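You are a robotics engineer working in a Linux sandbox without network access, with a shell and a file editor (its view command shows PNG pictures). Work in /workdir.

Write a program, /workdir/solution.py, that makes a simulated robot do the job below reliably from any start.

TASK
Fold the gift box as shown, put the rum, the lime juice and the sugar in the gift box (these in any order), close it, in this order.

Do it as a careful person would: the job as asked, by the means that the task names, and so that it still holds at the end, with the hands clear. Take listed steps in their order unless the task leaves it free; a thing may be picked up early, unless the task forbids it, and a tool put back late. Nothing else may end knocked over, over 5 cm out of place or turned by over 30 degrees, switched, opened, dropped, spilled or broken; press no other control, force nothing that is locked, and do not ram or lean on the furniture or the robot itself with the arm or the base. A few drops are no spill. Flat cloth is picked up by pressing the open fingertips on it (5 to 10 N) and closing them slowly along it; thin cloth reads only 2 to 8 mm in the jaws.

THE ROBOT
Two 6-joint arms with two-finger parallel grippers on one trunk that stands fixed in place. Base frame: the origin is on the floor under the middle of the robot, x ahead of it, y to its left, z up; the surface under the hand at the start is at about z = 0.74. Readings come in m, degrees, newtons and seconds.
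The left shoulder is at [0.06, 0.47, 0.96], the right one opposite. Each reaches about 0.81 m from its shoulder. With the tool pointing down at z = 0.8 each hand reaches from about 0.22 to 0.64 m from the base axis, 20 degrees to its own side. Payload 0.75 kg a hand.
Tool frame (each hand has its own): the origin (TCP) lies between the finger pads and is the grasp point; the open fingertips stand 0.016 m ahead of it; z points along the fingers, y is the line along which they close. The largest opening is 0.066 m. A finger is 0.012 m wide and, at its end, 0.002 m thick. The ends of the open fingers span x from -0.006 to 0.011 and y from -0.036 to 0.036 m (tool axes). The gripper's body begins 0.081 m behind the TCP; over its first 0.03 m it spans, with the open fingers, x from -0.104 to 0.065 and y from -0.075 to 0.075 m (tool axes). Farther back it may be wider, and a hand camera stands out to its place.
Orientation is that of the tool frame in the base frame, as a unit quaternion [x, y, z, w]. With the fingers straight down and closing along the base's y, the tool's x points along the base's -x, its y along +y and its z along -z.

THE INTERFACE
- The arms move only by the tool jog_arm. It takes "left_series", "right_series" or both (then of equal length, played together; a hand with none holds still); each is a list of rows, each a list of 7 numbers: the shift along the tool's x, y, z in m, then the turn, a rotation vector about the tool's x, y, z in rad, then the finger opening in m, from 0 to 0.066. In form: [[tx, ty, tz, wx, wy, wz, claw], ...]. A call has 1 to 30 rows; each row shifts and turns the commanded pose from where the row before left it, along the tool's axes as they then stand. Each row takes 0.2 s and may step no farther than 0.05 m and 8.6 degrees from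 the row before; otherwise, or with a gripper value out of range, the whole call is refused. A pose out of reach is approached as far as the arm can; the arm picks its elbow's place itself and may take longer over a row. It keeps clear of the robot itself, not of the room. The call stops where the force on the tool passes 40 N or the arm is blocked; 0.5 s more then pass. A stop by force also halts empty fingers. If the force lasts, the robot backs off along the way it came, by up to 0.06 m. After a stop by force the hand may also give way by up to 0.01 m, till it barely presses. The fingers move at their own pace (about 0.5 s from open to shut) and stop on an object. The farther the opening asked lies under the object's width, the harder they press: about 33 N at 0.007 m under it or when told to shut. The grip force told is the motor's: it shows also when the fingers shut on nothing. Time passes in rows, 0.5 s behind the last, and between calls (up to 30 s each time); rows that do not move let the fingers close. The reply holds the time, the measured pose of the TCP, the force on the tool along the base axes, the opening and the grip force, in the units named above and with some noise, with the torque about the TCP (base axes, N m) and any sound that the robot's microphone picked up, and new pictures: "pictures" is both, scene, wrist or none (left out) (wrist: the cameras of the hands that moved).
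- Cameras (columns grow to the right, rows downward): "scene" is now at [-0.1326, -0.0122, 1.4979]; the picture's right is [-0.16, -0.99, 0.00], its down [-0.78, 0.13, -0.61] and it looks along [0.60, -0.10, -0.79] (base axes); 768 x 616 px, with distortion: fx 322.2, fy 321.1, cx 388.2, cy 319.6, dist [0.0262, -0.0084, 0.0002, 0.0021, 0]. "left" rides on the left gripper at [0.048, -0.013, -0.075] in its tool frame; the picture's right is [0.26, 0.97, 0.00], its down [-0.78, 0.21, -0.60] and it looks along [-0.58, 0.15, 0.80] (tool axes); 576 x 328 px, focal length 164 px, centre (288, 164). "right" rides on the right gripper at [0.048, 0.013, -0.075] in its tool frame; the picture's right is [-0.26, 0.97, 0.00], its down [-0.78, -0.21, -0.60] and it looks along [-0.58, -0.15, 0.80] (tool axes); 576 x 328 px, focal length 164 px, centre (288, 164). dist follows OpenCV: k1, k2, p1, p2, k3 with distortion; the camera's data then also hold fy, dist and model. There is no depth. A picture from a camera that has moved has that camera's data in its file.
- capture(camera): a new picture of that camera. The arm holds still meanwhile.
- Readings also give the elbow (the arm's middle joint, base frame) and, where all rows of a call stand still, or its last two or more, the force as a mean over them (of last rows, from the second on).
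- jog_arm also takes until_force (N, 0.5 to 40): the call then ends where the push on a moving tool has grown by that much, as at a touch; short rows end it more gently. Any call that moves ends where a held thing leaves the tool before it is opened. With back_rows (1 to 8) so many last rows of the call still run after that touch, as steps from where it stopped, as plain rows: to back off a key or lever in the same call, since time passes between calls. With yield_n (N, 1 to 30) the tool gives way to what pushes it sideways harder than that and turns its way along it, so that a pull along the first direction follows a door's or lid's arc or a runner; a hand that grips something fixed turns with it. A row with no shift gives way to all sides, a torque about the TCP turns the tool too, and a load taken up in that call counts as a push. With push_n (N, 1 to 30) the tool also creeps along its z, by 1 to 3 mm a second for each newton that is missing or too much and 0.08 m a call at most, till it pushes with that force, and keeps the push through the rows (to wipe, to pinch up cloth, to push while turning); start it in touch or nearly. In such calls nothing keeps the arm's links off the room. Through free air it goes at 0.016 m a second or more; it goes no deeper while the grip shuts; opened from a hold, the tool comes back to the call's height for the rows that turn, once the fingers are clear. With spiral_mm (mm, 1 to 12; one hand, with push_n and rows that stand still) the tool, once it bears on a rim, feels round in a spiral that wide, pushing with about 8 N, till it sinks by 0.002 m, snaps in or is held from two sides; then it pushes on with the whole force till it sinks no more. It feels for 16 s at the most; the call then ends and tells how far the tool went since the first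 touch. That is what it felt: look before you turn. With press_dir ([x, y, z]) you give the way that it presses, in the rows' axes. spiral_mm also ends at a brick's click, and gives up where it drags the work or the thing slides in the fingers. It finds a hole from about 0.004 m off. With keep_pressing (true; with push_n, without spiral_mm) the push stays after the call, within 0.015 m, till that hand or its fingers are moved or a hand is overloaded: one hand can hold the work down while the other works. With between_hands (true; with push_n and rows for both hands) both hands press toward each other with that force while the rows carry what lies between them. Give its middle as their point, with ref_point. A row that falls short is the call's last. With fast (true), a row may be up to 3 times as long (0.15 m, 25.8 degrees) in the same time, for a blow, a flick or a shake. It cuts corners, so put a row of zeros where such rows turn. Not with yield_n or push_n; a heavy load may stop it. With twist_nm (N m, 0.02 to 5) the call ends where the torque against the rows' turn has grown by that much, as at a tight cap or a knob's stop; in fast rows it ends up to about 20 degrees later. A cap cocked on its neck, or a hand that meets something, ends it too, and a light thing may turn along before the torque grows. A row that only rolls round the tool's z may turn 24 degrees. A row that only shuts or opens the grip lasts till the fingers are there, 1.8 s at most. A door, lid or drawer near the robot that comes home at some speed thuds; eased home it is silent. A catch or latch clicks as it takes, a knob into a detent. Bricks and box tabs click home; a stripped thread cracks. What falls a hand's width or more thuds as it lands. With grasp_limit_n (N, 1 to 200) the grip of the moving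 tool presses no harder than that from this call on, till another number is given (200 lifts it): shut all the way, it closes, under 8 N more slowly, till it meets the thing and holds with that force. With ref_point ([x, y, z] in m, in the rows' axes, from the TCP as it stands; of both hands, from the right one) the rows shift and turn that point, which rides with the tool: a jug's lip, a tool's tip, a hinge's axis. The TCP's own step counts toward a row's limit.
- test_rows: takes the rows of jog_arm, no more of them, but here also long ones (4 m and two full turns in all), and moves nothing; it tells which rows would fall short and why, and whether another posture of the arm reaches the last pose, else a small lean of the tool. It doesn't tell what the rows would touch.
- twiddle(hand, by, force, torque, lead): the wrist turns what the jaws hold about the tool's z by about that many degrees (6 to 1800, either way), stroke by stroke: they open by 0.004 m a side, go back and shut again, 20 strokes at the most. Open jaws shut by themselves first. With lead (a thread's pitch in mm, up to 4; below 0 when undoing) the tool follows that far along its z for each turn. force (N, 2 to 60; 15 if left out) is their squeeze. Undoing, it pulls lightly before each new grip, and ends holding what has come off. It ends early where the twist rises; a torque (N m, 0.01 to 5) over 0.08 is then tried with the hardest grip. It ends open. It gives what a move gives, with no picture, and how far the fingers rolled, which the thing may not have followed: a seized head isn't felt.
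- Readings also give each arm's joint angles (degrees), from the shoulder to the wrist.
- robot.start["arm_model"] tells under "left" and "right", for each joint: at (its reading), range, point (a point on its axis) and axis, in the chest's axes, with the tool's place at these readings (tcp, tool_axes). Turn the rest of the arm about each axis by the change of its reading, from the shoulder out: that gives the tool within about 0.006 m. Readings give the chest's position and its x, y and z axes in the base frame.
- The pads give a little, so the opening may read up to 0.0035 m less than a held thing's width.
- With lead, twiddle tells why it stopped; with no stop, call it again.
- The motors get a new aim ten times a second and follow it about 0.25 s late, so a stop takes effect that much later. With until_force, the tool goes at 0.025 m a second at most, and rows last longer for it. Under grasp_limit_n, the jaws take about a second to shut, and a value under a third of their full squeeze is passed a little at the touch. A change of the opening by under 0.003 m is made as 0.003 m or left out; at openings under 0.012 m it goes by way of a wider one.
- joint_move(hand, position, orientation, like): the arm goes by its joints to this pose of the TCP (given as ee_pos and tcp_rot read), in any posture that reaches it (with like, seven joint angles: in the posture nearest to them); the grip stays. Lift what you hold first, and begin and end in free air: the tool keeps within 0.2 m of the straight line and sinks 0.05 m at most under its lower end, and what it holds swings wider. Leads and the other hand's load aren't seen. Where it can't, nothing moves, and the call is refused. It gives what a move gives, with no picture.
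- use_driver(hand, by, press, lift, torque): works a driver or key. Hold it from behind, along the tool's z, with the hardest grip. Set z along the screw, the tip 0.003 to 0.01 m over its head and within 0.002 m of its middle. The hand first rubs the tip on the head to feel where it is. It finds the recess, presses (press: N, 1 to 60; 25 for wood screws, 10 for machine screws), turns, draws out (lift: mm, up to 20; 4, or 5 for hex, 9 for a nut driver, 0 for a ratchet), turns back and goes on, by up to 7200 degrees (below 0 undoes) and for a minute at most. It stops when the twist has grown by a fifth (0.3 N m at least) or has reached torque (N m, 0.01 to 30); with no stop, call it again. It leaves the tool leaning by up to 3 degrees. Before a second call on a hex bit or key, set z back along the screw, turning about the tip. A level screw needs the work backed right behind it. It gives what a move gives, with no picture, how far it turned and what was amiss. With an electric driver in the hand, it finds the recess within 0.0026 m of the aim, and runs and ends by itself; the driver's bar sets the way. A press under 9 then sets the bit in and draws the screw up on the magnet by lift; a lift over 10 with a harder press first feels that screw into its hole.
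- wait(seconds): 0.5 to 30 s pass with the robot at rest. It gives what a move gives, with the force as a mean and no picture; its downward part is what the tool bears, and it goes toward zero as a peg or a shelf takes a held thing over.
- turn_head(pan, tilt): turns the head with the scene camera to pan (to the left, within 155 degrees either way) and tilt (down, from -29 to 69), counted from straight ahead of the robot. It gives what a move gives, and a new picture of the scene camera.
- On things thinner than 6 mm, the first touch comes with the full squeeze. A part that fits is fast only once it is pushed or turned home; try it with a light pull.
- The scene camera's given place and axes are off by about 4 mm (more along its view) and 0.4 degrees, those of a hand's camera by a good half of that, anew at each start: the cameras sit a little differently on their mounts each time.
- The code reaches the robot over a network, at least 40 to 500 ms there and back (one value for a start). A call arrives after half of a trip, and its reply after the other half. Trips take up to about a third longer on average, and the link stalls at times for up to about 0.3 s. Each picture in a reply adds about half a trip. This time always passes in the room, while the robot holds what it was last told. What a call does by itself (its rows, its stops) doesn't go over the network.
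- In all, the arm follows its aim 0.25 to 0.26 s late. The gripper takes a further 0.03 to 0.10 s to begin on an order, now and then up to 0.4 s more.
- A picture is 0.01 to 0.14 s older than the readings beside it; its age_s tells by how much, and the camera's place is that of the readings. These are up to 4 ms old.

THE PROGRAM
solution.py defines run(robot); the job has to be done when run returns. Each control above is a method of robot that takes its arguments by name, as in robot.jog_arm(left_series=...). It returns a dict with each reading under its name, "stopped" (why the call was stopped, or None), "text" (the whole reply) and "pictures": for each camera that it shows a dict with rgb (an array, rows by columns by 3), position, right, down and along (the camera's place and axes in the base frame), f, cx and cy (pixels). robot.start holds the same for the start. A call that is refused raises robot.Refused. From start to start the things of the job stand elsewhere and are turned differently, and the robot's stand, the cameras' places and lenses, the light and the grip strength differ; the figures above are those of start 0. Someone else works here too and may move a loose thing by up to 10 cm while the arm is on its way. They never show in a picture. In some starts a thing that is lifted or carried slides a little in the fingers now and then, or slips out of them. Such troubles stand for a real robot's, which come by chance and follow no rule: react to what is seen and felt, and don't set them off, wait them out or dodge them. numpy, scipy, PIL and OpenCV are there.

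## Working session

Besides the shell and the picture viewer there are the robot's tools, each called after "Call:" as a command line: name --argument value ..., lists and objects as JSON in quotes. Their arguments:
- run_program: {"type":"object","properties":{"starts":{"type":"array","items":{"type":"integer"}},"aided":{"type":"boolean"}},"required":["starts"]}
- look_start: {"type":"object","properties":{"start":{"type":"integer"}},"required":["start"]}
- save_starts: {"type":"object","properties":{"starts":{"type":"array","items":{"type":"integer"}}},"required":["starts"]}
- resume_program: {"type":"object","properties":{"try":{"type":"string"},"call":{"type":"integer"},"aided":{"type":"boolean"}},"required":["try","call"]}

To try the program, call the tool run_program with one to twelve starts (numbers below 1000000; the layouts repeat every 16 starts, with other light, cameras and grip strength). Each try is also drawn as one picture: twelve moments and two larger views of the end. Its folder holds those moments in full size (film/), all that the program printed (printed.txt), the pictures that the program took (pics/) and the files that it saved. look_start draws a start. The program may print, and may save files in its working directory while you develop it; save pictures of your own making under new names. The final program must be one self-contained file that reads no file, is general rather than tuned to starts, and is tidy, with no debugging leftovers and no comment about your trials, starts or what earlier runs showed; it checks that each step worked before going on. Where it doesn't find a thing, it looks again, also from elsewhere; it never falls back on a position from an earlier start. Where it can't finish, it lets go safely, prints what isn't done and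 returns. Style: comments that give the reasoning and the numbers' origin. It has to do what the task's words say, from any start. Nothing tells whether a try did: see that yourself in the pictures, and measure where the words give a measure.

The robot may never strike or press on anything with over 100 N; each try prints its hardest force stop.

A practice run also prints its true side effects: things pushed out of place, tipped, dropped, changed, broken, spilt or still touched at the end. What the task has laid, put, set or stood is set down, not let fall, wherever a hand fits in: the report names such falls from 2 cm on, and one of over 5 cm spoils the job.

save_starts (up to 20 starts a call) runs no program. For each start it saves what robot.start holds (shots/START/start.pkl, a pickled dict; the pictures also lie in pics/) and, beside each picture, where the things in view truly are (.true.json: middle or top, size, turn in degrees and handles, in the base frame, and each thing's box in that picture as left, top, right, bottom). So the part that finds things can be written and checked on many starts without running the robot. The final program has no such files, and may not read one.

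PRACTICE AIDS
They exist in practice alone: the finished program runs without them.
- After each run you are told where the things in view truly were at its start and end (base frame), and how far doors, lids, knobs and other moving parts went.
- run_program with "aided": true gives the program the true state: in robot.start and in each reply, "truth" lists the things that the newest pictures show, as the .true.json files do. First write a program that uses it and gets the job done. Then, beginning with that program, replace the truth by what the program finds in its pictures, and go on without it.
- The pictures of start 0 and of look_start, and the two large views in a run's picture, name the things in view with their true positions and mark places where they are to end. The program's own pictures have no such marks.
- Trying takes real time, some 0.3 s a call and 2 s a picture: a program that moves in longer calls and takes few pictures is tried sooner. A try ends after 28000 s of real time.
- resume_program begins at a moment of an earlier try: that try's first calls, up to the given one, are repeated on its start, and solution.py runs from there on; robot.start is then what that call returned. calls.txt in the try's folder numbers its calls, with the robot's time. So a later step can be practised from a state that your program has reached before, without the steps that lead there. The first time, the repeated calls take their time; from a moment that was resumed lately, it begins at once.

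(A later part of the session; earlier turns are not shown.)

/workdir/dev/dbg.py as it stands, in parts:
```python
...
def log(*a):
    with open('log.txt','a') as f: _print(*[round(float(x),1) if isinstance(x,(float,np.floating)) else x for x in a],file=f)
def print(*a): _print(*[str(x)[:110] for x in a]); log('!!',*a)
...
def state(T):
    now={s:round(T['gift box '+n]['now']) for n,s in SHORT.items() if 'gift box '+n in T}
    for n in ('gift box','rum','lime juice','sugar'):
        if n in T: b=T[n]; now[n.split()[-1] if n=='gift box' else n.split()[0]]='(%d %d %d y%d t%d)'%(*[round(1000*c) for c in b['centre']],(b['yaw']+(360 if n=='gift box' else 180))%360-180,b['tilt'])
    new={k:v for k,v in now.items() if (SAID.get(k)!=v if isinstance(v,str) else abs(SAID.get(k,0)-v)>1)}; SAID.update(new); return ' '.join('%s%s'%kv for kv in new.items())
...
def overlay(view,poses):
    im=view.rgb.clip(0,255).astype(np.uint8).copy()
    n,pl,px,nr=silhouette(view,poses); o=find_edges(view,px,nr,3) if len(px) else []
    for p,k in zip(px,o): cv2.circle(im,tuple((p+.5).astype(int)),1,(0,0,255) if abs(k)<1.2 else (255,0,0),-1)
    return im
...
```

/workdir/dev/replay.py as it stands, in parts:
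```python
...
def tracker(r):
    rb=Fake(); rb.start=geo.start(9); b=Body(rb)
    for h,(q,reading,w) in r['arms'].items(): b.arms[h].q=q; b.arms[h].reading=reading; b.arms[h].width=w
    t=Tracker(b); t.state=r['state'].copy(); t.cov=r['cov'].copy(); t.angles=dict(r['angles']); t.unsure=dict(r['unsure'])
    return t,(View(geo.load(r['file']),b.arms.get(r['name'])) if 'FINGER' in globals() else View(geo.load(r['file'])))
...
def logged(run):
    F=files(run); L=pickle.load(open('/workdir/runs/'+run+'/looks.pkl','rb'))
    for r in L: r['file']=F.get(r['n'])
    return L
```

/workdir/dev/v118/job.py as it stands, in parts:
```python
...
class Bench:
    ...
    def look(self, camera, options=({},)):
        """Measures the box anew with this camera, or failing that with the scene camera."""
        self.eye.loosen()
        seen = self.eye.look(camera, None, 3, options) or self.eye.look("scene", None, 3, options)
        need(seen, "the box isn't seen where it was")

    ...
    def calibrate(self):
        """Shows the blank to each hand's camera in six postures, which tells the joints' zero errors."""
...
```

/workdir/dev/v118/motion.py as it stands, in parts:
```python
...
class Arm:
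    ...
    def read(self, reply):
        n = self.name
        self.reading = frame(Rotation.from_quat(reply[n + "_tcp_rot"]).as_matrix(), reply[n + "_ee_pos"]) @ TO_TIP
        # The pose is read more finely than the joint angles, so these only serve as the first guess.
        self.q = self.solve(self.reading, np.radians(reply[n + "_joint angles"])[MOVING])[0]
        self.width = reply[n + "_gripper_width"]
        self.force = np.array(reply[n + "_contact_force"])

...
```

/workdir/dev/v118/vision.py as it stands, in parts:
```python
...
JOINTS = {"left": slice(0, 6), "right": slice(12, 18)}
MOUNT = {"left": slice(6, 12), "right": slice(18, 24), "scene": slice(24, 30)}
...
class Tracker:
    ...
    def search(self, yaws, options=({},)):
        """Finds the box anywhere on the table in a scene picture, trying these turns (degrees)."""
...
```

```bash
cd /workdir && sed -n 800,1120p dev/job.py; cat dev/replay.py; cat dev/dbg.py
```

```text
        for grip, back, down, push, rows in (((24, 156, 38, 66), 0, 0.5, (86, 70, 2, 3), 14),
                                             ((21, 146, 42, 39), 3, 1, (86, 72, 2.5, 3), 6),
                                             ((9.5, 146, 42, 39), 3, 2, (87, 82, 3, 3), 10),
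                                             ((8.5, 146, 20, 45), 0, 2, (87, 83, 3, 3), 6),
                                             ((6, 150, 6, 60), 0, 3, (88, 85, 3, 3), 4),
                                             ((-0.5, 153, 0, 60), 0, 6, (90, 91, 6, 8), 10)):
            self.arms["left"].opening = grip[3] / 1000
            way = [corner(*step) for step in np.linspace(last, grip, rows + 1)[1:]]
            body.together(left=(way, [self.force(-back * V - down * UP)] * rows),
                          right=self.lid_push(np.linspace(pushed, push, rows + 1)[1:]))
            last, pushed = grip, push
            snap('      %s' % (grip,)); snap('        ', "left"); log('        ', self.where("left"), self.where("right"), self.arms["left"].force, self.arms["right"].force)
            left = self.arms["left"]
            need(left.pose[2, 3] < corner(*grip)[2, 3] + 0.012 and left.force[2] < 14 + 3 * down, "the lid doesn't go down")
        body.move("right", [self.on_lid(90, 90)] * 3, push=-3 * UP)
        body.move("right", [self.on_lid(90, 90, off=10)], 0.002)
        body.move("right", [self.on_lid(90, 90, -30, 60)], 0.01)
        snap('      right off')
        body.move("left", [corner(0, 153, 0, 60), corner(4, 153, 4, 60)], 0.002)
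        for hand in HANDS:
            self.park(hand)
        snap('      parked')
        self.robot.wait(seconds=10)
        self.look("scene", self.states)
        need(sum(now()) > 130 and self.lid_shut(), "the lid doesn't stay shut")


class Job(Lid):
    """Handles the things, and runs the steps."""

    def __init__(self, robot):
        super().__init__(robot)
        self.done, self.things = set(), {}

    def survey(self, item):
        """Finds a thing with the scene camera, with the hands moved out of the way if need be."""
        for x, y in ((0.33, 0.42), (0.25, 0.25), (0.27, 0.62), (0.5, 0.6)):
            for hand in HANDS:
                self.park(hand, x, y)
            view = self.eye.capture("scene")
            camera = self.eye.camera("scene", view, self.eye.state)
            halves = [item.find(view, camera, (0.515, s * 0.33), (0.305, 0.33)) for s in (1, -1)]
            score, pose = max(halves, key=lambda found: found[0])
            if score > item.sure:
                self.things[item] = pose
                return
        raise Stop(f"the {item.name} isn't found")

    def in_reach(self, hand, *poses):
        """Whether the arm takes these poses with its elbow and wrist well bent, and shoulder and roll off their stops."""
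        postures = (self.arms[hand].posture(pose) for pose in poses)
        shoulder, elbow, wrist, roll = np.radians([67, 22, 15, 160])
        return all(q is not None and q[1] < shoulder and q[2] > elbow and q[4] > wrist and abs(q[5]) < roll
                   for q in postures)

    @staticmethod
    def grip_on(item, lean, az):
        """The fingers' pose in the thing's axes: by its heavy part, 12 mm down its sides."""
        return frame(tool(0, lean, az), np.array([0, -10 * bool(item.marks), item.height - 12]) / 1000)

    def sight(self, hand, item):
        """Finds a thing again with the camera of the hand over it, as someone may have moved it by up to 10 cm.

        Tells whether it lies about where it was thought to."""
        pose, view = self.things[item], self.eye.capture(hand)
        camera = self.eye.camera(hand, view, self.eye.state)
        score, seen = item.refine(view, camera, pose)
        if score < item.sure:
            score, seen = item.find(view, camera, pose[:2, 3], (0.12, 0.12), pose[2, 3])
        need(score > item.least, f"the {item.name} isn't under the hand")
        if not item.marks and gap(seen, pose)[1] > 90:
            seen = seen @ frame(spin(UP, 180))
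        self.things[item], (shift, angle) = seen, gap(seen, pose)
        need(angle < 60, f"the {item.name} lies another way round")
        return shift < 0.02 and angle < 10

    def pick(self, hand, item, grip, opening=66):
        """Grips a thing, after a look at it from two heights; gives the fingers' pose in its axes."""
        body = self.body
        self.over(hand, self.things[item] @ grip, opening, 110)
        for height in (95, 45):
            for _ in range(3):
                body.move(hand, [lifted(self.things[item] @ grip, height)], 0.015, grasp_limit_n=200)
                if self.sight(hand, item):
                    break
        pose = self.things[item]
        self.settle(hand, lifted(pose @ grip, 22), 0.002)
        body.move(hand, [pose @ grip], 0.005)
        # 22 N are many times the things' weight, and spare the sugar's carton.
        body.grip(hand, 0, 6, grasp_limit_n=22)
        need(self.holds(hand, item.width - 6, item.width + 4), f"the fingers missed the {item.name}")
        grip = frame(grip[:3, :3], [0, *(inverse(pose) @ self.arms[hand].pose)[1:3, 3]])
        body.carrying = hand, item, pose @ grip
        return grip

    def convey(self, hand, goal):
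        """Along a straight line, turning about the upright the way round that the wrist allows."""
        arm = self.arms[hand]
        start, q = arm.aim, arm.goal + arm.error
        angle, end = yaw_of(goal @ inverse(start)), arm.posture(goal)
        need(end is not None, f"the {hand} hand can't reach {goal[:3, 3].round(3)}")
        wrist = (end - q)[[0, 5]] @ arm.axes[[0, 5], 2]
        angle += 2 * np.pi * round((wrist - angle) / (2 * np.pi))
        turned = lambda s: frame(turn([0, 0, s * angle]) @ start[:3, :3], blend(start, goal, s)[:3, 3])
        self.body.move(hand, [turned(s) for s in np.linspace(0, 1, int(abs(angle) / 0.1) + 2)[1:-1]] + [goal], 0.015)

    def set_down(self, hand, item, pose):
        """Lowers the thing till it bears, and opens by just 7 mm, which keeps the fingers off walls and neighbours."""
        arm = self.arms[hand]
        for height in (26, 8):
            self.settle(hand, lifted(pose, height), 0.002)
        self.body.move(hand, [frame(pos=(pose[2, 3] - arm.pose[2, 3] - 0.0015) * UP) @ arm.aim] * 3, 0.004)
        need(self.holds(hand, item.width - 6, item.width + 4), f"the {item.name} slipped from the fingers")
        self.body.carrying = None
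        self.body.grip(hand, item.width / 1000 + 0.007, 4, grasp_limit_n=200)
        self.body.move(hand, [lifted(pose, 25), lifted(pose, 75)], 0.008)

    def put_back(self):
        """A thing that is still in the fingers after a failure goes back to where it was taken from."""
        if self.body.carrying:
            hand, item, pose = self.body.carrying
            if self.holds(hand, item.width - 6, item.width + 4):
                self.body.move(hand, [self.arms[hand].aim] * 2)
                if gap(self.arms[hand].pose, pose)[0] > 0.06:
                    self.rise(hand, 80)
                    self.convey(hand, lifted(pose, 66))
                self.set_down(hand, item, pose)

    def in_the_way(self, item, pose):
        """Whether the blank or the hands would meet a thing that lies here while the box is folded."""
        corners = apply(pose, item.corners)
        # The stretch of table that the blank (0.59 m long) and the hands at its ends take up at the work places.
        if ((corners[:, 0] < 0.575) & (corners[:, 1] > -0.41) & (corners[:, 1] < 0.385)).any():
            return True
        # The blank's outline with 15 mm to spare, on its way there.
        for s in np.linspace(0, 1, 6):
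            u, v, _ = apply(inverse(blend(self.eye.box, self.first_place(), s)), corners).T * 1000
            if ((np.abs(u) < 160) & (v > -395) & (v < 225)).any() and s > 0:
                return True
        return False

    def rake(self, hand, item):
        """Draws a thing that no grip reaches toward the shoulder, with the shut fingertips pressed on its near end.

        From straight above the hand reaches 0.58 m from its shoulder, leaning toward it 0.75 m."""
        shoulder = self.arms[hand].points[0] * [1, 1, 0]

        def way(share):
            """The fingertips' pose after this share of the way; it starts 14 mm inside the top's edge, short of a neck."""
            pose, half = self.things[item], np.array([item.width, item.length]) / 2 - 14
            near = np.clip(apply(inverse(pose), shoulder)[:2] * 1000, -half, [half[0], 5])
            out = apply(pose, [*near / 1000, 0]) * [1, 1, 0] - shoulder
            need(np.linalg.norm(out) > 0.53, f"the {item.name} is out of reach")
            reach, out = np.interp(share, [0, 1], [np.linalg.norm(out), 0.5]), unit(out)
            # These leans keep both the elbow and the wrist bent.
            lean = np.interp(reach, [0.5, 0.58, 0.7, 0.735, 0.75], [18, 28, 42, 50, 55])
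            rot = spin(UP, np.degrees(np.arctan2(out[1], out[0]))) @ tool(-lean, 0, 90)
            return frame(rot, shoulder + reach * out + TABLE * UP + (item.height * UP - heel(rot)) / 1000)

        self.over(hand, way(0), 0, 90)
        for _ in range(3):
            self.body.move(hand, [lifted(way(0), 45)], 0.015, grasp_limit_n=200)
            if self.sight(hand, item):
                break
        self.settle(hand, lifted(way(0), 12), 0.002)
        self.body.move(hand, [way(0)], 0.003, push=-3 * UP)
        self.body.press(hand, -6 * UP)
        snap('      on top'); snap('        ', hand); log('        ', self.arms[hand].pose[:3, 3] * 1000, way(0)[:3, 3] * 1000, np.degrees(self.arms[hand].q))
        need(self.arms[hand].pose[2, 3] > way(0)[2, 3] - item.height / 2000, f"the fingers missed the {item.name}")
        drag = 6 * (0.4 * unit((way(1) - way(0))[:3, 3]) - UP)
        self.body.move(hand, [way(share) for share in np.linspace(0, 1, 9)[1:]], 0.006, push=drag)
        snap('      raked'); snap('        ', hand); log('        ', self.arms[hand].pose[:3, 3] * 1000, way(1)[:3, 3] * 1000)
        self.body.move(hand, [lifted(way(1), 30)], 0.005)

    def shift(self, item):
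        """Lays a thing on a free spot at the side, well in reach, or failing that draws it nearer."""
        pose = self.things[item]
        hand = "left" if pose[1, 3] > 0 else "right"
        others = [other[:2, 3] for thing, other in self.things.items() if thing is not item]
        goals = [spot(x, OWN[hand] * y, yaw) for x in np.arange(max(0.32, self.edge + 0.07), 0.54, 0.03)
                 for y in np.arange(0.44, 0.57, 0.02) for yaw in np.degrees(yaw_of(pose)) + np.arange(-90, 91, 30)]
        # Farther apart than the longest thing is long, no two can touch; 12 mm allow for the miss in setting down.
        free = lambda goal: all(np.linalg.norm(goal[:2, 3] - other) > 0.135 for other in others)
        goals = [g for g in goals if free(g) and not self.in_the_way(item, frame(pos=-OWN[hand] * 0.012 * V) @ g)]
        goals.sort(key=lambda g: gap(g, pose) @ np.array([1, 0.001]))
        # Leaning farther than this, the gripper's body could meet the table.
        for lean, az in product((0, 12, -12, 24, -24, 36, -36), (0, 180)):
            grip = self.grip_on(item, lean, az)
            if self.in_reach(hand, pose @ grip, lifted(pose @ grip, 100)):
                way = lambda g: (lifted(blend(pose, g, s) @ grip, z) for s, z in ((1, 0), (1, 75), (0.25, 35), (0.5, 35)))
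                goal = next((g for g in goals[:40] if self.in_reach(hand, *way(g))), None)
                if goal is not None:
                    break
        else:
            self.rake(hand, item)
            self.survey(item)
            return
        grip = self.pick(hand, item, grip)
        self.rise(hand, 45)
        self.convey(hand, lifted(goal @ grip, 35))
        self.set_down(hand, item, goal @ grip)
        self.things[item] = goal

    def clear_table(self):
        """Moves aside what would be in the way of the folding."""
        for item in ITEMS:
            self.survey(item)
        for _ in range(2 * len(ITEMS) + 1):
            blocking = [item for item in ITEMS if self.in_the_way(item, self.things[item])]
            if not blocking:
                return
            self.shift(blocking[0])
            self.survey(blocking[0])
        raise Stop("a thing stays in the way")

    def turn_box(self):
        """Turns the open box to face the robot, so that both hands can come in low over its sides."""
        self.park("right")
        goal = spot(self.work_place()[0, 3], -0.02, 90)
        for _ in range(3):
            self.carry(goal)
            self.release("left", 25)
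            self.park("left")
            self.eye.loosen(0.008, 0.08)
            self.look("scene")
            if gap(self.eye.box, goal)[0] < 0.02 and gap(self.eye.box, goal)[1] < 8:
                return
        raise Stop("the box doesn't turn")

    def load(self, item):
        """Puts a thing in its place in the box, from wherever it lies now, also from a wrong place inside."""
        self.survey(item)
        inside = np.abs((inverse(self.eye.box) @ self.things[item])[:2, 3]).max() < 0.1
        goal = lambda: self.eye.box @ item.place
        for _ in range(4):
            pose = lifted(self.things[item], 3 * inside)
            hand = "left" if pose[1, 3] > self.eye.box[1, 3] else "right"
            # A bottle can be gripped either way round; the sugar is alike at both ends, so it may be laid either way.
            turns = ((0, 0), (180, 0)) if item.marks else ((0, 0), (0, 180))
            ways = [(self.grip_on(item, -8, az), flip) for az, flip in turns]
            ways = [(grip, flip) for grip, flip in ways if self.in_reach(
                hand, goal() @ grip, *(lifted(pose @ frame(spin(UP, flip)) @ grip, z) for z in (0, 100)))]
            if ways or inside:
                break
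            self.shift(item)
        need(ways, f"the {item.name} is out of reach")
        grip, flip = min(ways, key=lambda way: inside * gap(pose @ frame(spin(UP, way[1])), goal())[1])
        self.things[item] = pose @ frame(spin(UP, flip))
        grip = self.pick(hand, item, grip, item.width + 11 if inside else 66)
        held = item.place @ grip
        beside = lambda u, z: self.at([u, 25, held[2, 3] * 1000 + z], held[:3, :3])
        # A thing may slip from the fingers, so it is carried 3 cm over the table and lifted only for the 53 mm wall.
        if inside:
            self.rise(hand, 78)
            self.convey(hand, lifted(goal() @ grip, 64))
        else:
            self.rise(hand, 45)
            self.convey(hand, beside(OWN[hand] * 230, 32))
            way = [beside(OWN[hand] * 185, 32), beside(OWN[hand] * 170, 64), beside(held[0, 3] * 1000, 64)]
            self.body.move(hand, [*way, lifted(goal() @ grip, 64)], 0.012)
        self.body.move(hand, [lifted(goal() @ grip, 40)], 0.012)
        self.look(hand)
        self.set_down(hand, item, goal() @ grip)
        self.body.move(hand, [beside(held[0, 3] * 1000, 100)], 0.012)
        self.eye.loosen()
        view = self.eye.capture(hand)
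        self.eye.look(hand, view)
        score, pose = item.refine(view, self.eye.camera(hand, view, self.eye.state), goal())
        self.body.move(hand, [beside(OWN[hand] * 185, 100)])
        need(score > item.least, f"the {item.name} isn't seen in the box")
        log('      placed', apply(inverse(self.eye.box), pose[:3, 3]) * 1000, np.abs(apply(inverse(self.eye.box) @ pose, item.corners)).max(0) * 1000)
        u, v, _ = apply(inverse(self.eye.box) @ pose, item.corners).T * 1000
        # The wings and the flap come down within 5 mm of the walls; the open back wall leans out and will push a thing in.
        need(np.abs(u).max() < 85 and v.max() < 85 and v.min() > -104, f"the {item.name} lies where the lid has to go")
        self.things[item] = pose

    def steps(self):
        """The job, in order. Creasing the wings and the lid lays the back wall flat, so it is raised once more."""
        return [("find the blank", self.locate),
                ("calibrate the hands", self.calibrate),
                ("clear the table", self.clear_table),
                *((f"fold the {SIDE[su]} side", partial(self.fold_side, su)) for su in (-1, 1)),
                ("tuck the front ears", partial(self.tuck_ears, 1)),
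                ("tuck the back ears", partial(self.tuck_ears, -1)),
                ("fold the front wall", self.fold_front),
                *((f"crease the {SIDE[su]} back ear", partial(self.flatten_ear, su)) for su in SIDE),
                ("raise the back wall", self.raise_back_wall),
                *((f"fold the {SIDE[su]} wing", partial(self.fold_wing, su)) for su in SIDE),
                ("fold the flap", self.fold_flap),
                *((f"crease the {SIDE[su]} wing", partial(self.crease_wing, su)) for su in SIDE),
                ("crease the lid", self.crease_lid),
                ("raise the back wall again", self.raise_back_wall),
                ("turn the box", self.turn_box),
                *((f"put in the {item.name}", partial(self.load, item)) for item in ITEMS),
                ("close the box", self.close)]

    def retreat(self):
        """After a failure: sets down what is carried, lets go, and takes the hands away."""
        try:
            self.put_back()
        except (Stop, self.robot.Refused) as stop:
            print("putting back:", stop)
        self.withdraw()

    def do(self, name, action, tries=6):
        """Tries a step till its checks pass; between tries the hands go away and the box is found anew."""
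        self.states = [{}]
        for self.attempt in range(tries):
            try:
                if self.attempt:
                    self.locate()
                action()
                return True
            # A picture with nothing usable in it can also end in one of the numerical errors.
            except (Stop, self.robot.Refused, ValueError, IndexError, cv2.error) as stop:
                print(f"{name}: {stop}")
                self.retreat()
        return False
"""offline re-run of logged looks"""
import os,sys,glob,pickle,json,numpy as np
sys.path.insert(0,'/workdir/dev')
exec(''.join(open('/workdir/dev/%s.py'%n).read() for n in ('motion',os.environ.get('VISION','vision'),'items','job','dbg')))
Tracker.look=_look
import geo
class Fake: pass
def looks(run):
    d=sorted(glob.glob("/workdir/runs/%s*"%run),key=len)[0]; L=pickle.load(open(d+'/looks.pkl','rb'))
    pics=sorted(glob.glob(d+'/pics/*.png')); out=[]
    for r in L:
        best=None
        for f in pics:
            if r['name'] not in f.split('/')[-1]: continue
            p=json.load(open(f.replace('.png','.json')))
            if 'pos' in r: e=np.linalg.norm(np.array(p['position'])-r['pos'])+abs(cv2.imread(f).mean()-r['mean'])
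            elif r['name']=='scene': e=0
            else: e=abs(np.linalg.norm(apply(inverse(r['arms'][r['name']][1]),p['position'])-[.048,-.013*OWN[r['name']],-.091]))
            if best is None or e<best[0]: best=(e,f)
        r['file']=best[1]; out.append(r)
    return out
def tracker(r):
    rb=Fake(); rb.start=geo.start(9); b=Body(rb)
    for h,(q,reading,w) in r['arms'].items(): b.arms[h].q=q; b.arms[h].reading=reading; b.arms[h].width=w
    t=Tracker(b); t.state=r['state'].copy(); t.cov=r['cov'].copy(); t.angles=dict(r['angles']); t.unsure=dict(r['unsure'])
    return t,(View(geo.load(r['file']),b.arms.get(r['name'])) if 'FINGER' in globals() else View(geo.load(r['file'])))
def files(run):
    d='/workdir/runs/'+run; pics=sorted(glob.glob(d+'/pics/*.png'),key=lambda f:int(f.split('/')[-1].split('_')[0]))
    calls=[int(l.split()[0]) for l in open(d+'/calls.txt') if 'capture' in l or 'turn_head' in l]; n=min(len(pics),len(calls)); return dict(zip(calls[-n:],pics[-n:]))
def logged(run):
    F=files(run); L=pickle.load(open('/workdir/runs/'+run+'/looks.pkl','rb'))
    for r in L: r['file']=F.get(r['n'])
    return L

import pickle,sys,traceback
np.set_printoptions(precision=1,suppress=True,linewidth=200)
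SHORT={'front wall':'FW','wall top':'WT','inner wall':'IW','left front ear':'fFE','right front ear':'nFE','left back ear':'fBE','right back ear':'nBE','lid flap':'FL','left side':'fS','right side':'nS','left lid wing':'fW','right lid wing':'nW','lid':'LID','back wall':'BW'}
MINE={'FW':'front wall','WT':'wall top','IW':'inner wall','fFE':'far front ear','nFE':'near front ear','fBE':'far back ear','nBE':'near back ear','FL':'flap','fS':'far side','nS':'near side','fW':'far wing','nW':'near wing','LID':'lid','BW':'back wall'}
SAID={}; _print=print; LOG=[]; JOB=[]
def log(*a):
    with open('log.txt','a') as f: _print(*[round(float(x),1) if isinstance(x,(float,np.floating)) else x for x in a],file=f)
def print(*a): _print(*[str(x)[:110] for x in a]); log('!!',*a)
class Spy:
    """counts calls, keeps the newest truth"""
    def __init__(s,robot,n=0): s._r=robot; s.start=robot.start; s.Refused=robot.Refused; s.n=n; s.T={}; s.fresh={}; s.time=0; s.note(robot.start)
    def note(s,reply):
        t=reply.get('truth') or []; s.time=reply.get('time',s.time)
        if isinstance(t,dict): t=t['things']
        if reply.get('pictures'):
            s.fresh={x['name']:x for x in t}
            if 'gift box back wall' not in s.fresh and 'gift box lid' in s.fresh and 'gift box' in s.fresh:
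                p=apply(inverse(true_box(s.fresh)),s.fresh['gift box lid']['pivot'])*1000
                s.fresh['gift box back wall']={'now':float(np.degrees(np.arctan2(p[2]-1.5,-96.7-p[1])))}
            s.T.update(s.fresh)
    def __getattr__(s,k):
        f=getattr(s._r,k)
        def call(**kw):
            s.n+=1; r=f(**kw); s.note(r)
            if r.get('heard'): log('      SOUND',s.n,r['heard'])
            if r.get('stopped'): log('      STOP',s.n,r['stopped'][:90])
            for key in r:
                if 'out of reach' in key or 'short' in key: log('      REACH',s.n,key[:80],str(r[key])[:150])
            return r
        return call
def true_box(T):
    b=T['gift box']; a=np.radians((b['yaw']+360)%360-180)
    return frame(turn([0,0,a]),[b['centre'][0],b['centre'][1],TABLE])
def state(T):
    now={s:round(T['gift box '+n]['now']) for n,s in SHORT.items() if 'gift box '+n in T}
    for n in ('gift box','rum','lime juice','sugar'):
        if n in T: b=T[n]; now[n.split()[-1] if n=='gift box' else n.split()[0]]='(%d %d %d y%d t%d)'%(*[round(1000*c) for c in b['centre']],(b['yaw']+(360 if n=='gift box' else 180))%360-180,b['tilt'])
    new={k:v for k,v in now.items() if (SAID.get(k)!=v if isinstance(v,str) else abs(SAID.get(k,0)-v)>1)}; SAID.update(new); return ' '.join('%s%s'%kv for kv in new.items())
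def truth_angles(T): return {MINE[s]:T['gift box '+n]['now'] for n,s in SHORT.items() if 'gift box '+n in T}
def wrong(eye,T):
    t=truth_angles(T); return ' '.join('%s %.0f/%.0f'%(s,eye.angles[n],t[n]) for s,n in MINE.items() if n in t and abs(eye.angles[n]-t[n])>(2.5 if s[1]=='S' else 5))
def snap(tag='',cam='scene'):
    r=JOB[0].robot
    if not r.T: log(tag,'#%d t%d'%(r.n,r.time)); return
    r.capture(camera=cam); log(tag,'#%d t%d'%(r.n,r.time),state(r.fresh))
def note(eye,last,shown): eye.last,eye.shown=last,shown
def overlay(view,poses):
    im=view.rgb.clip(0,255).astype(np.uint8).copy()
    n,pl,px,nr=silhouette(view,poses); o=find_edges(view,px,nr,3) if len(px) else []
    for p,k in zip(px,o): cv2.circle(im,tuple((p+.5).astype(int)),1,(0,0,255) if abs(k)<1.2 else (255,0,0),-1)
    return im
def checkpoint(i,job):
    def dump(o): return {k:v for k,v in o.__dict__.items() if k not in ('body','eye','arms','robot','shown','things')}
    pickle.dump(dict(i=i,n=job.robot.n,T=job.robot.T,things={k.name:v for k,v in job.things.items()},job=dump(job),eye=dump(job.eye),body=dump(job.body),arms={h:dump(a) for h,a in job.arms.items()}),open('ck_%s.pkl'%i,'wb'))
def restore(robot,blob):
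    import base64,zlib
    ds=[pickle.loads(zlib.decompress(base64.b64decode(b))) for b in blob]
    d=min(ds,key=lambda d:sum(np.linalg.norm((d['arms'][h]['reading']@inverse(TO_TIP))[:3,3]-robot.start[h+'_ee_pos']) for h in HANDS)); r=Spy(robot,d['n']); r.T={**d['T'],**r.T}
    def make(c,v): o=c.__new__(c); o.__dict__.update(v); return o
    body=make(Body,d['body']); body.arms={h:make(Arm,v) for h,v in d['arms'].items()}; body.robot=r
    eye=make(Tracker,d['eye']); eye.body=body; job=make(Job,d['job']); job.body=body; job.eye=eye; job.arms=body.arms; job.robot=r
    job.things={it:d['things'][it.name] for it in ITEMS if it.name in d['things']}
    for k,v in FRESH.items(): job.__dict__.setdefault(k,v)
    return job,d['i']
FRESH={'states':[{}]}
TRIES=5
_look=Tracker.look
LOOKS=[]
def spy_look(self,name,view=None,tries=1,options=({},)):
    view=view or self.capture(name); r=self.body.robot
    rec=dict(pos=view.pose[:3,3],mean=view.rgb.mean(),n=r.n,name=name,state=self.state.copy(),cov=self.cov.copy(),angles=dict(self.angles),unsure=dict(self.unsure),options=options,tries=tries,T=dict(r.fresh),arms={h:(a.q.copy(),a.reading.copy(),a.width) for h,a in self.body.arms.items()})
    ok=_look(self,name,view,tries,options); LOOKS.append(rec)
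    e=''
    if 'gift box' in r.fresh: d=inverse(true_box(r.fresh))@self.box; e='err %s %.1f'%(d[:2,3]*1000,np.degrees(yaw_of(d)))
    log('      look #%d'%r.n,*self.last,e,'|',state(r.fresh),'| est/true',wrong(self,r.fresh))
    return ok
Tracker.look=spy_look
def watch(cls,name,cam='scene'):
    f=getattr(cls,name)
    def g(self,*a,**k):
        out=f(self,*a,**k); snap('   after %s %s'%(name,' '.join(getattr(x,'name',str(x)) for x in a if isinstance(x,(int,str,Item)))),cam); return out
    setattr(cls,name,g)
_refine=Item.refine
def spy_refine(self,view,camera,pose):
    s,p=_refine(self,view,camera,pose)
    if s>0.4: log('      item',self.name,'%.2f'%s,p[:2,3]*1000,np.degrees(yaw_of(p)))
    return s,p
Item.refine=spy_refine
_holds=Bench.holds
def spy_holds(self,hand,a,b):
    log('      width',hand,self.arms[hand].width*1000); return _holds(self,hand,a,b)
Bench.holds=spy_holds
_withdraw=Bench.withdraw
def spy_withdraw(self):
    snap('   FAILED')
    for h in HANDS:
        if self.arms[h].pose[2,3]<TABLE+0.2: snap('   FAILED '+h,h)
    _withdraw(self)
Bench.withdraw=spy_withdraw
def drive(robot,until=99,blob=None,skip=()):
    job,i0=restore(robot,blob) if blob else (Job(Spy(robot)),0); JOB.append(job)
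    try:
        for i,(name,action) in enumerate(job.steps()):
            if i<i0 or i>until or i in skip: continue
            log('==',i,name); ok=job.do(name,action,TRIES); snap('   end'); checkpoint(i+1,job)
            if not ok: print('GAVE UP',i,name); break
    finally:
        pickle.dump(LOOKS,open('looks.pkl','wb'))
    return job
```

```bash
cd /workdir && cat > /tmp/r1.py <<'EOF'
import sys
exec(open('/workdir/dev/replay.py').read())
L=logged('121_start321')
ims=[]
for r in L[1:8]:
    t,v=tracker(r)
    ok=t.look(r['name'],v,r['tries'],r['options'])
    _print(r['n'],r['file'],t.last,np.degrees(t.state[JOINTS['left']]))
    ims.append(overlay(*t.shown))
ims.append(ims[0]*0)
im=np.vstack([np.hstack(ims[i:i+2]) for i in range(0,8,2)])
cv2.imwrite('/tmp/o1.png',im[...,::-1])
EOF
python3 /tmp/r1.py
```

```text
9 /workdir/runs/121_start321/pics/010_left.png ('left', 111, 173, 1.5, True) [-1.2 -0.9 -0.9 -0.1  0.6 -1.9]
11 /workdir/runs/121_start321/pics/013_left.png ('left', 84, 246, 2.1, False) [-1.2 -0.9 -0.9 -0.1  0.6 -1.9]
13 /workdir/runs/121_start321/pics/015_left.png ('left', 60, 162, 2.6, False) [-1.2 -0.9 -0.9 -0.1  0.6 -1.9]
15 /workdir/runs/121_start321/pics/018_left.png ('left', 63, 145, 3.0, True) [-0.3 -1.1 -0.1 -0.6 -0.6 -1. ]
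17 /workdir/runs/121_start321/pics/021_left.png ('left', 70, 139, 2.4, True) [-0.6 -0.8 -0.7 -1.1 -0.8 -1.4]
19 /workdir/runs/121_start321/pics/023_left.png ('left', 65, 149, 2.3, True) [-0.4 -0.2 -1.5 -1.2 -0.4 -1.3]
21 /workdir/runs/121_start321/pics/026_left.png ('left', 96, 170, 1.0, True) [-0.4 -0.1 -1.6 -1.2 -0.4 -1.3]
```

View /tmp/o1.png

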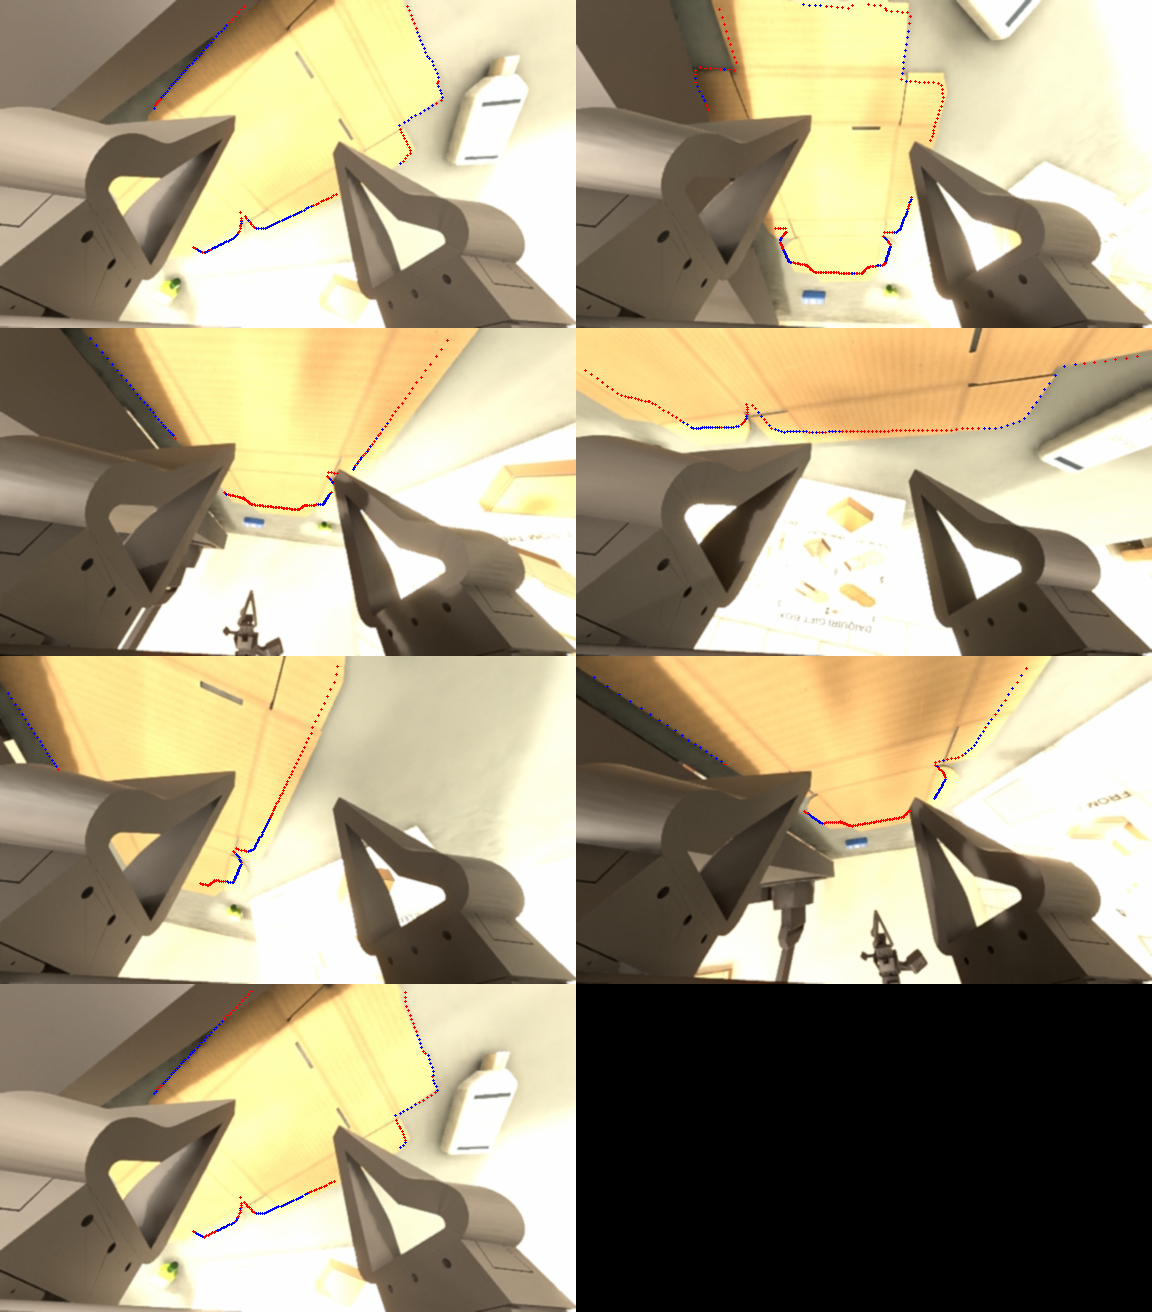

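```bash
cd /workdir && cat > /tmp/r2.py <<'EOF'
import sys
exec(open('/workdir/dev/replay.py').read())
L=logged('121_start321')
ims=[]
r0=L[1]
for r in L[1:8]:
    r=dict(r); r['state']=r0['state']; r['cov']=r0['cov']
    t,v=tracker(r)
    ok=t.look(r['name'],v,r['tries'],r['options'])
    _print(r['n'],t.last,np.degrees(t.state[JOINTS['left']]), t.state[MOUNT['left']][:3]*1000, v.focal)
    ims.append(overlay(*t.shown))
ims.append(ims[0]*0)
im=np.vstack([np.hstack(ims[i:i+2]) for i in range(0,8,2)])
cv2.imwrite('/tmp/o1.png',im[...,::-1])
EOF
python3 /tmp/r2.py; cat runs/121_start321/pics/010_left.json
```

```text
9 ('left', 111, 173, 1.5, True) [-1.2 -0.9 -0.9 -0.1  0.6 -1.9] [-0.1  0.3 -0.3] [164. 164.]
11 ('left', 161, 219, 1.9, True) [ 1.2 -0.1 -0.7 -3.1  0.5 -1.1] [-0.1  0.1 -0.1] [164. 164.]
13 ('left', 129, 147, 1.6, True) [ 0.2 -0.  -0.2 -2.6  0.  -1.8] [ 0.1  0.2 -0.1] [164. 164.]
15 ('left', 94, 105, 1.7, True) [ 1.   0.1 -0.5 -2.2  0.4 -2. ] [-0.2 -0.1  0. ] [164. 164.]
17 ('left', 100, 144, 1.8, True) [ 0.8 -0.3 -0.1 -2.9 -0.1 -1.8] [ 0.1  0.1 -0. ] [164. 164.]
19 ('left', 139, 154, 1.8, True) [ 0.4 -0.1  0.  -2.9 -0.4 -1.8] [-0.2  0.2 -0.1] [164. 164.]
21 ('left', 103, 172, 1.4, True) [-1.  -1.1 -0.8 -0.2  0.4 -1.8] [-0.1  0.3 -0.2] [164. 164.]
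{"position": [0.2775, 0.1479, 0.9818], "right": [0.3891, 0.9148, -0.1083], "down": [0.8746, -0.3299, 0.3554], "along": [0.2894, -0.233, -0.9284], "f": 164.0, "cx": 288.0, "cy": 164.0, "age_s": 0.02}
```

View /tmp/o1.png

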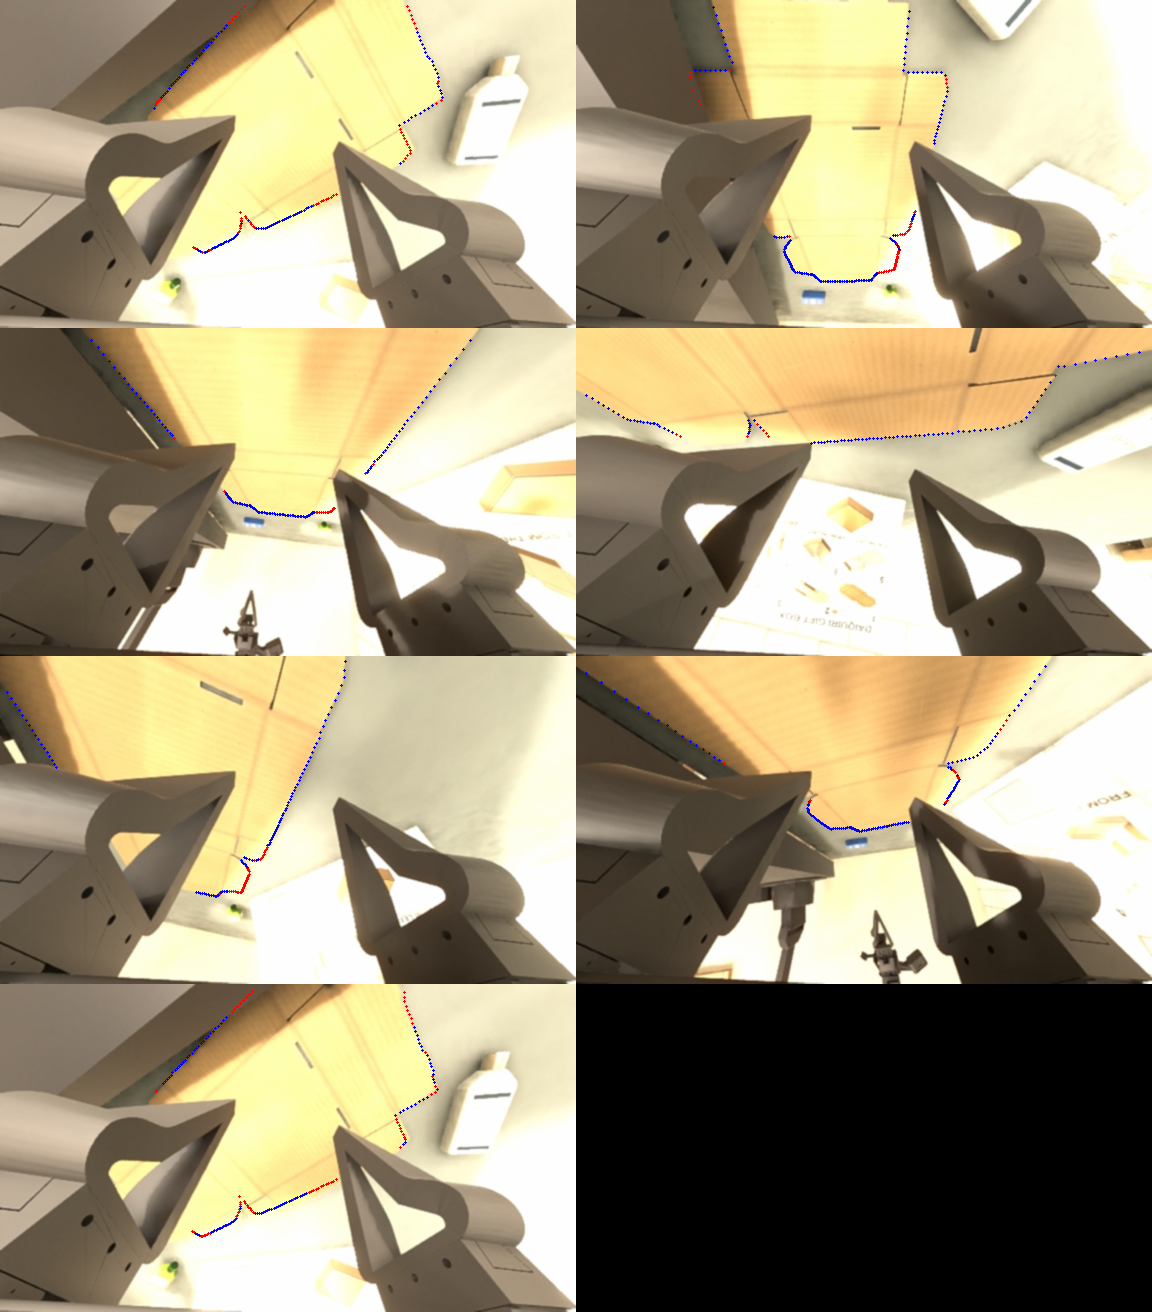

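```bash
cd /workdir && python3 - <<'EOF'
import glob,re,os
import numpy as np
rows=[]
for f in sorted(glob.glob('runs/*/log.txt')):
    t=open(f).read()
    m=re.search(r'== 1 calibrate.*?\n(.*?)   end',t,re.S)
    if not m: continue
    sh={h:[(int(a),int(b),ok) for a,b,ok in re.findall(r'look #\d+ %s (\d+) (\d+) [\d.]+ (\w+)'%h,m[1])] for h in('left','right')}
    z=[float(x) for x in re.findall(r'inner \[ *[-\d.]+ +[-\d.]+ +([-\d.]+) *\]',t)]
    n=int(f.split('/')[1].split('_')[0])
    if n<90: continue
    print(f.split('/')[1].ljust(14),' | '.join(' '.join('%2d%s'%(100*a/max(b,1) if a<b else 99,'' if ok=='True' else '!') for a,b,ok in sh[h]) for h in sh),' z',z[:4])
EOF
```

```text
090_start1     83 77 93 92 80 87 | 70 78 94 83 84 97  z [3.9, 3.5]
090_start10    85 86 94 85 91 96 | 81 94 93 89 95 91  z [3.1, 3.2, 3.3, 3.6]
090_start2     30! 17! 97 76 37! 97 | 67 54 95 83 82 94  z [2.4, 4.0, 4.0, 3.9]
090_start3     57 85 79 81 58 89 | 50 74 86 78 70 89  z [4.6, 4.4, 4.1, 4.3]
090_start4     77 87 89 87 87 83 | 80 90 92 84 93 98  z [3.6, 3.7, 3.6]
090_start6     52 86 94 97 61 91 | 60 90 95 92 98 97  z [2.1, 2.0, 2.1, 1.3]
090_start7     91 82 90 85 92 91 | 88 89 94 73 92 95  z [2.4, 2.7, 2.0]
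090_start8     75 82 91 86 81 92 | 81 83 90 82 91 94  z [1.4, 0.3, 0.2]
092_start1     82 77 93 92 79 90 | 70 78 94 86 85 98  z []
092_start10    85 86 94 87 90 96 | 81 94 92 90 96 93  z []
092_start11    67 86 90 86 67 92 | 67 91 80 91 91 88  z []
092_start12    69 77 95 88 68 90 | 75 97 81 82 83 82  z []
092_start13    69 90 96 89 84 96 | 71 84 90 83 95 90  z []
092_start14    84 84 96 76 98 87 | 67 70 89 78 90 95  z []
092_start15    65 90 90 85 70 93 | 68 83 86 82 88 97  z []
092_start2     34! 16! 97 89 41 96 | 66 53 94 84 82 97  z []
092_start3     58 87 80 79 60 87 | 50 73 86 79 71 88  z []
092_start4     77 87 91 81 89 83 | 79 91 91 83 93 98  z []
092_start6     52 83 94 97 63 90 | 59 90 97 92 98 97  z []
092_start7     92 83 91 86 91 94 | 87 88 96 71 92 96  z []
094_start0     93 94 95 88 95 90 | 82 86 99 95 90 99  z [3.1, 3.1, 3.4]
094_start1     88 87 96 91 98 94 | 86 84 96 85 86 93  z [3.7, 3.2, 3.4]
094_start11    82 90 95 86 85 97 | 80 94 87 92 92 93  z [3.0, 3.1]
094_start12    87 86 90 90 87 93 | 91 91 92 86 86 92  z [1.7, 1.6, 1.9, 2.0]
094_start13    90 90 98 92 93 95 | 78 84 95 88 98 89  z [4.0, 3.7, 3.4]
094_start14    88 92 99 91 99 90 | 78 76 93 79 90 96  z [2.2, 2.4, 2.6]
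094_start15    95 91 99 87 91 95 | 83 96 93 90 96 98  z [3.5, 3.4, 3.4]
094_start2     87 44 99 90 63 98 | 85 61 95 86 83 95  z [3.6, 4.5, 4.4]
094_start5     72 90 80 90 87 92 | 89 98 92 94 91 96  z []
094_start9     93 92 97 91 93 93 | 90 87 97 88 87 97  z [2.4, 1.9, 2.1]
095_start0     94 96 95 94 95 95 | 83 86 98 95 90 99  z [3.2, 3.4, 3.1]
095_start1     88 86 96 90 98 95 | 85 84 95 84 88 93  z [3.7, 3.5, 3.5]
095_start11    84 90 94 87 85 96 | 80 95 90 93 93 92  z [3.0, 2.9, 2.9]
095_start13    90 89 98 90 93 96 | 79 83 96 90 98 89  z [4.0, 3.1, 3.2]
095_start14    87 93 99 90 98 89 | 79 74 93 79 91 94  z [2.1, 2.5, 2.6]
095_start15    93 91 97 90 91 95 | 83 96 95 88 96 98  z [3.9, 3.8, 3.7]
095_start2     85 41! 97 89 53 98 | 85 62 95 85 83 96  z [2.9, 4.0, 3.8]
095_start24    87 90 96 86 94 96 | 85 91 95 94 97 97  z [2.3, 2.2, 1.4, 1.5]
095_start26    98 94 99 85 94 97 | 81 95 83 89 92 95  z [2.1, 2.5, 2.0]
095_start5     74 91 85 90 90 94 | 89 98 93 94 93 98  z [3.0, 2.9, 3.0]
096_start0     92 94 96 95 95 95 | 83 87 99 94 92 98  z [3.0, 3.2, 3.2]
096_start11    82 91 94 88 88 97 | 79 95 88 92 92 93  z [3.0, 3.1, 3.0]
096_start13    90 89 99 93 92 96 | 77 83 96 89 96 92  z [4.0, 3.6, 3.5]
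096_start24    87 89 96 88 95 93 | 85 90 96 94 98 97  z [2.2, 2.3, 1.9, 1.6]
097_start35    87 96 89 92 99 88 | 48 66 89 80 89 96  z [2.3, 2.0, 2.3]
097_start36    87 86 96 84 98 91 | 86 88 94 81 93 96  z [0.1, 0.3, 0.1, 0.0]
097_start38    79 97 97 93 91 93 | 91 90 99 92 99 99  z [1.7, 1.6, 1.7]
097_start39    93 88 99 88 92 91 | 92 89 96 80 92 97  z [2.2, 2.3, 2.7]
097_start40    87 90 98 86 94 94 | 84 79 97 95 97 97  z [3.3, 2.5, 2.1]
097_start41    93 92 98 88 95 98 | 88 85 97 86 88 95  z [1.8, 1.6, 1.6]
097_start42    99 93 99 87 93 98 | 81 96 89 89 95 95  z [3.2, 3.3]
097_start44    86 94 96 88 87 96 | 91 88 91 83 89 90  z [1.2, 1.0, 1.1]
097_start45    87 82 98 89 92 95 | 70 82 95 80 98 94  z [2.1, 1.0, 1.3]
097_start48    93 92 96 79 96 93 | 84 52 98 86 92 99  z [3.4, 3.5]
106_start100   86 90 90 88 99 90 | 87 87 99 79 93 92  z [1.8, 1.8, 1.4, 1.9]
106_start13    92 90 99 91 93 98 | 80 84 95 88 97 93  z [3.9, 3.1, 3.3]
106_start2     89 40! 98 93 59 98 | 85 66 96 83 82 97  z [2.3, 2.9, 3.0]
106_start9     92 93 97 90 93 94 | 90 88 97 90 87 96  z [2.3, 1.7, 1.9]
107_start112   96 93 95 87 95 93 | 84 89 97 81 90 99  z [2.8, 3.5]
107_start113   87 93 95 95 99 94 | 75 83 98 85 83 97  z [4.5, 4.5, 4.5]
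107_start115   88 97 92 95 99 90 | 91 56 86 78 89 97  z [1.9, 1.8, 1.7]
107_start116   90 93 95 96 98 88 | 87 90 98 81 94 94  z [2.4, 2.7, 2.1, 2.4]
107_start117   82 94 89 90 90 95 | 88 99 86 95 91 97  z [2.9, 2.6, 2.7]
107_start118   79 96 97 97 90 93 | 82 86 99 92 99 99  z [2.4, 2.3, 2.1]
117_start311   91 87 98 90 90 94 | 92 71 91 76 90 95  z []
117_start4     89 94 91 97 97 88 | 88 90 94 81 94 88  z []
117_start9     93 93 97 90 93 94 | 90 85 97 91 87 95  z []
121_start321   64 33! 37! 43 50 42 56 | 86 86 90 88 94 92  z [11.0]
```

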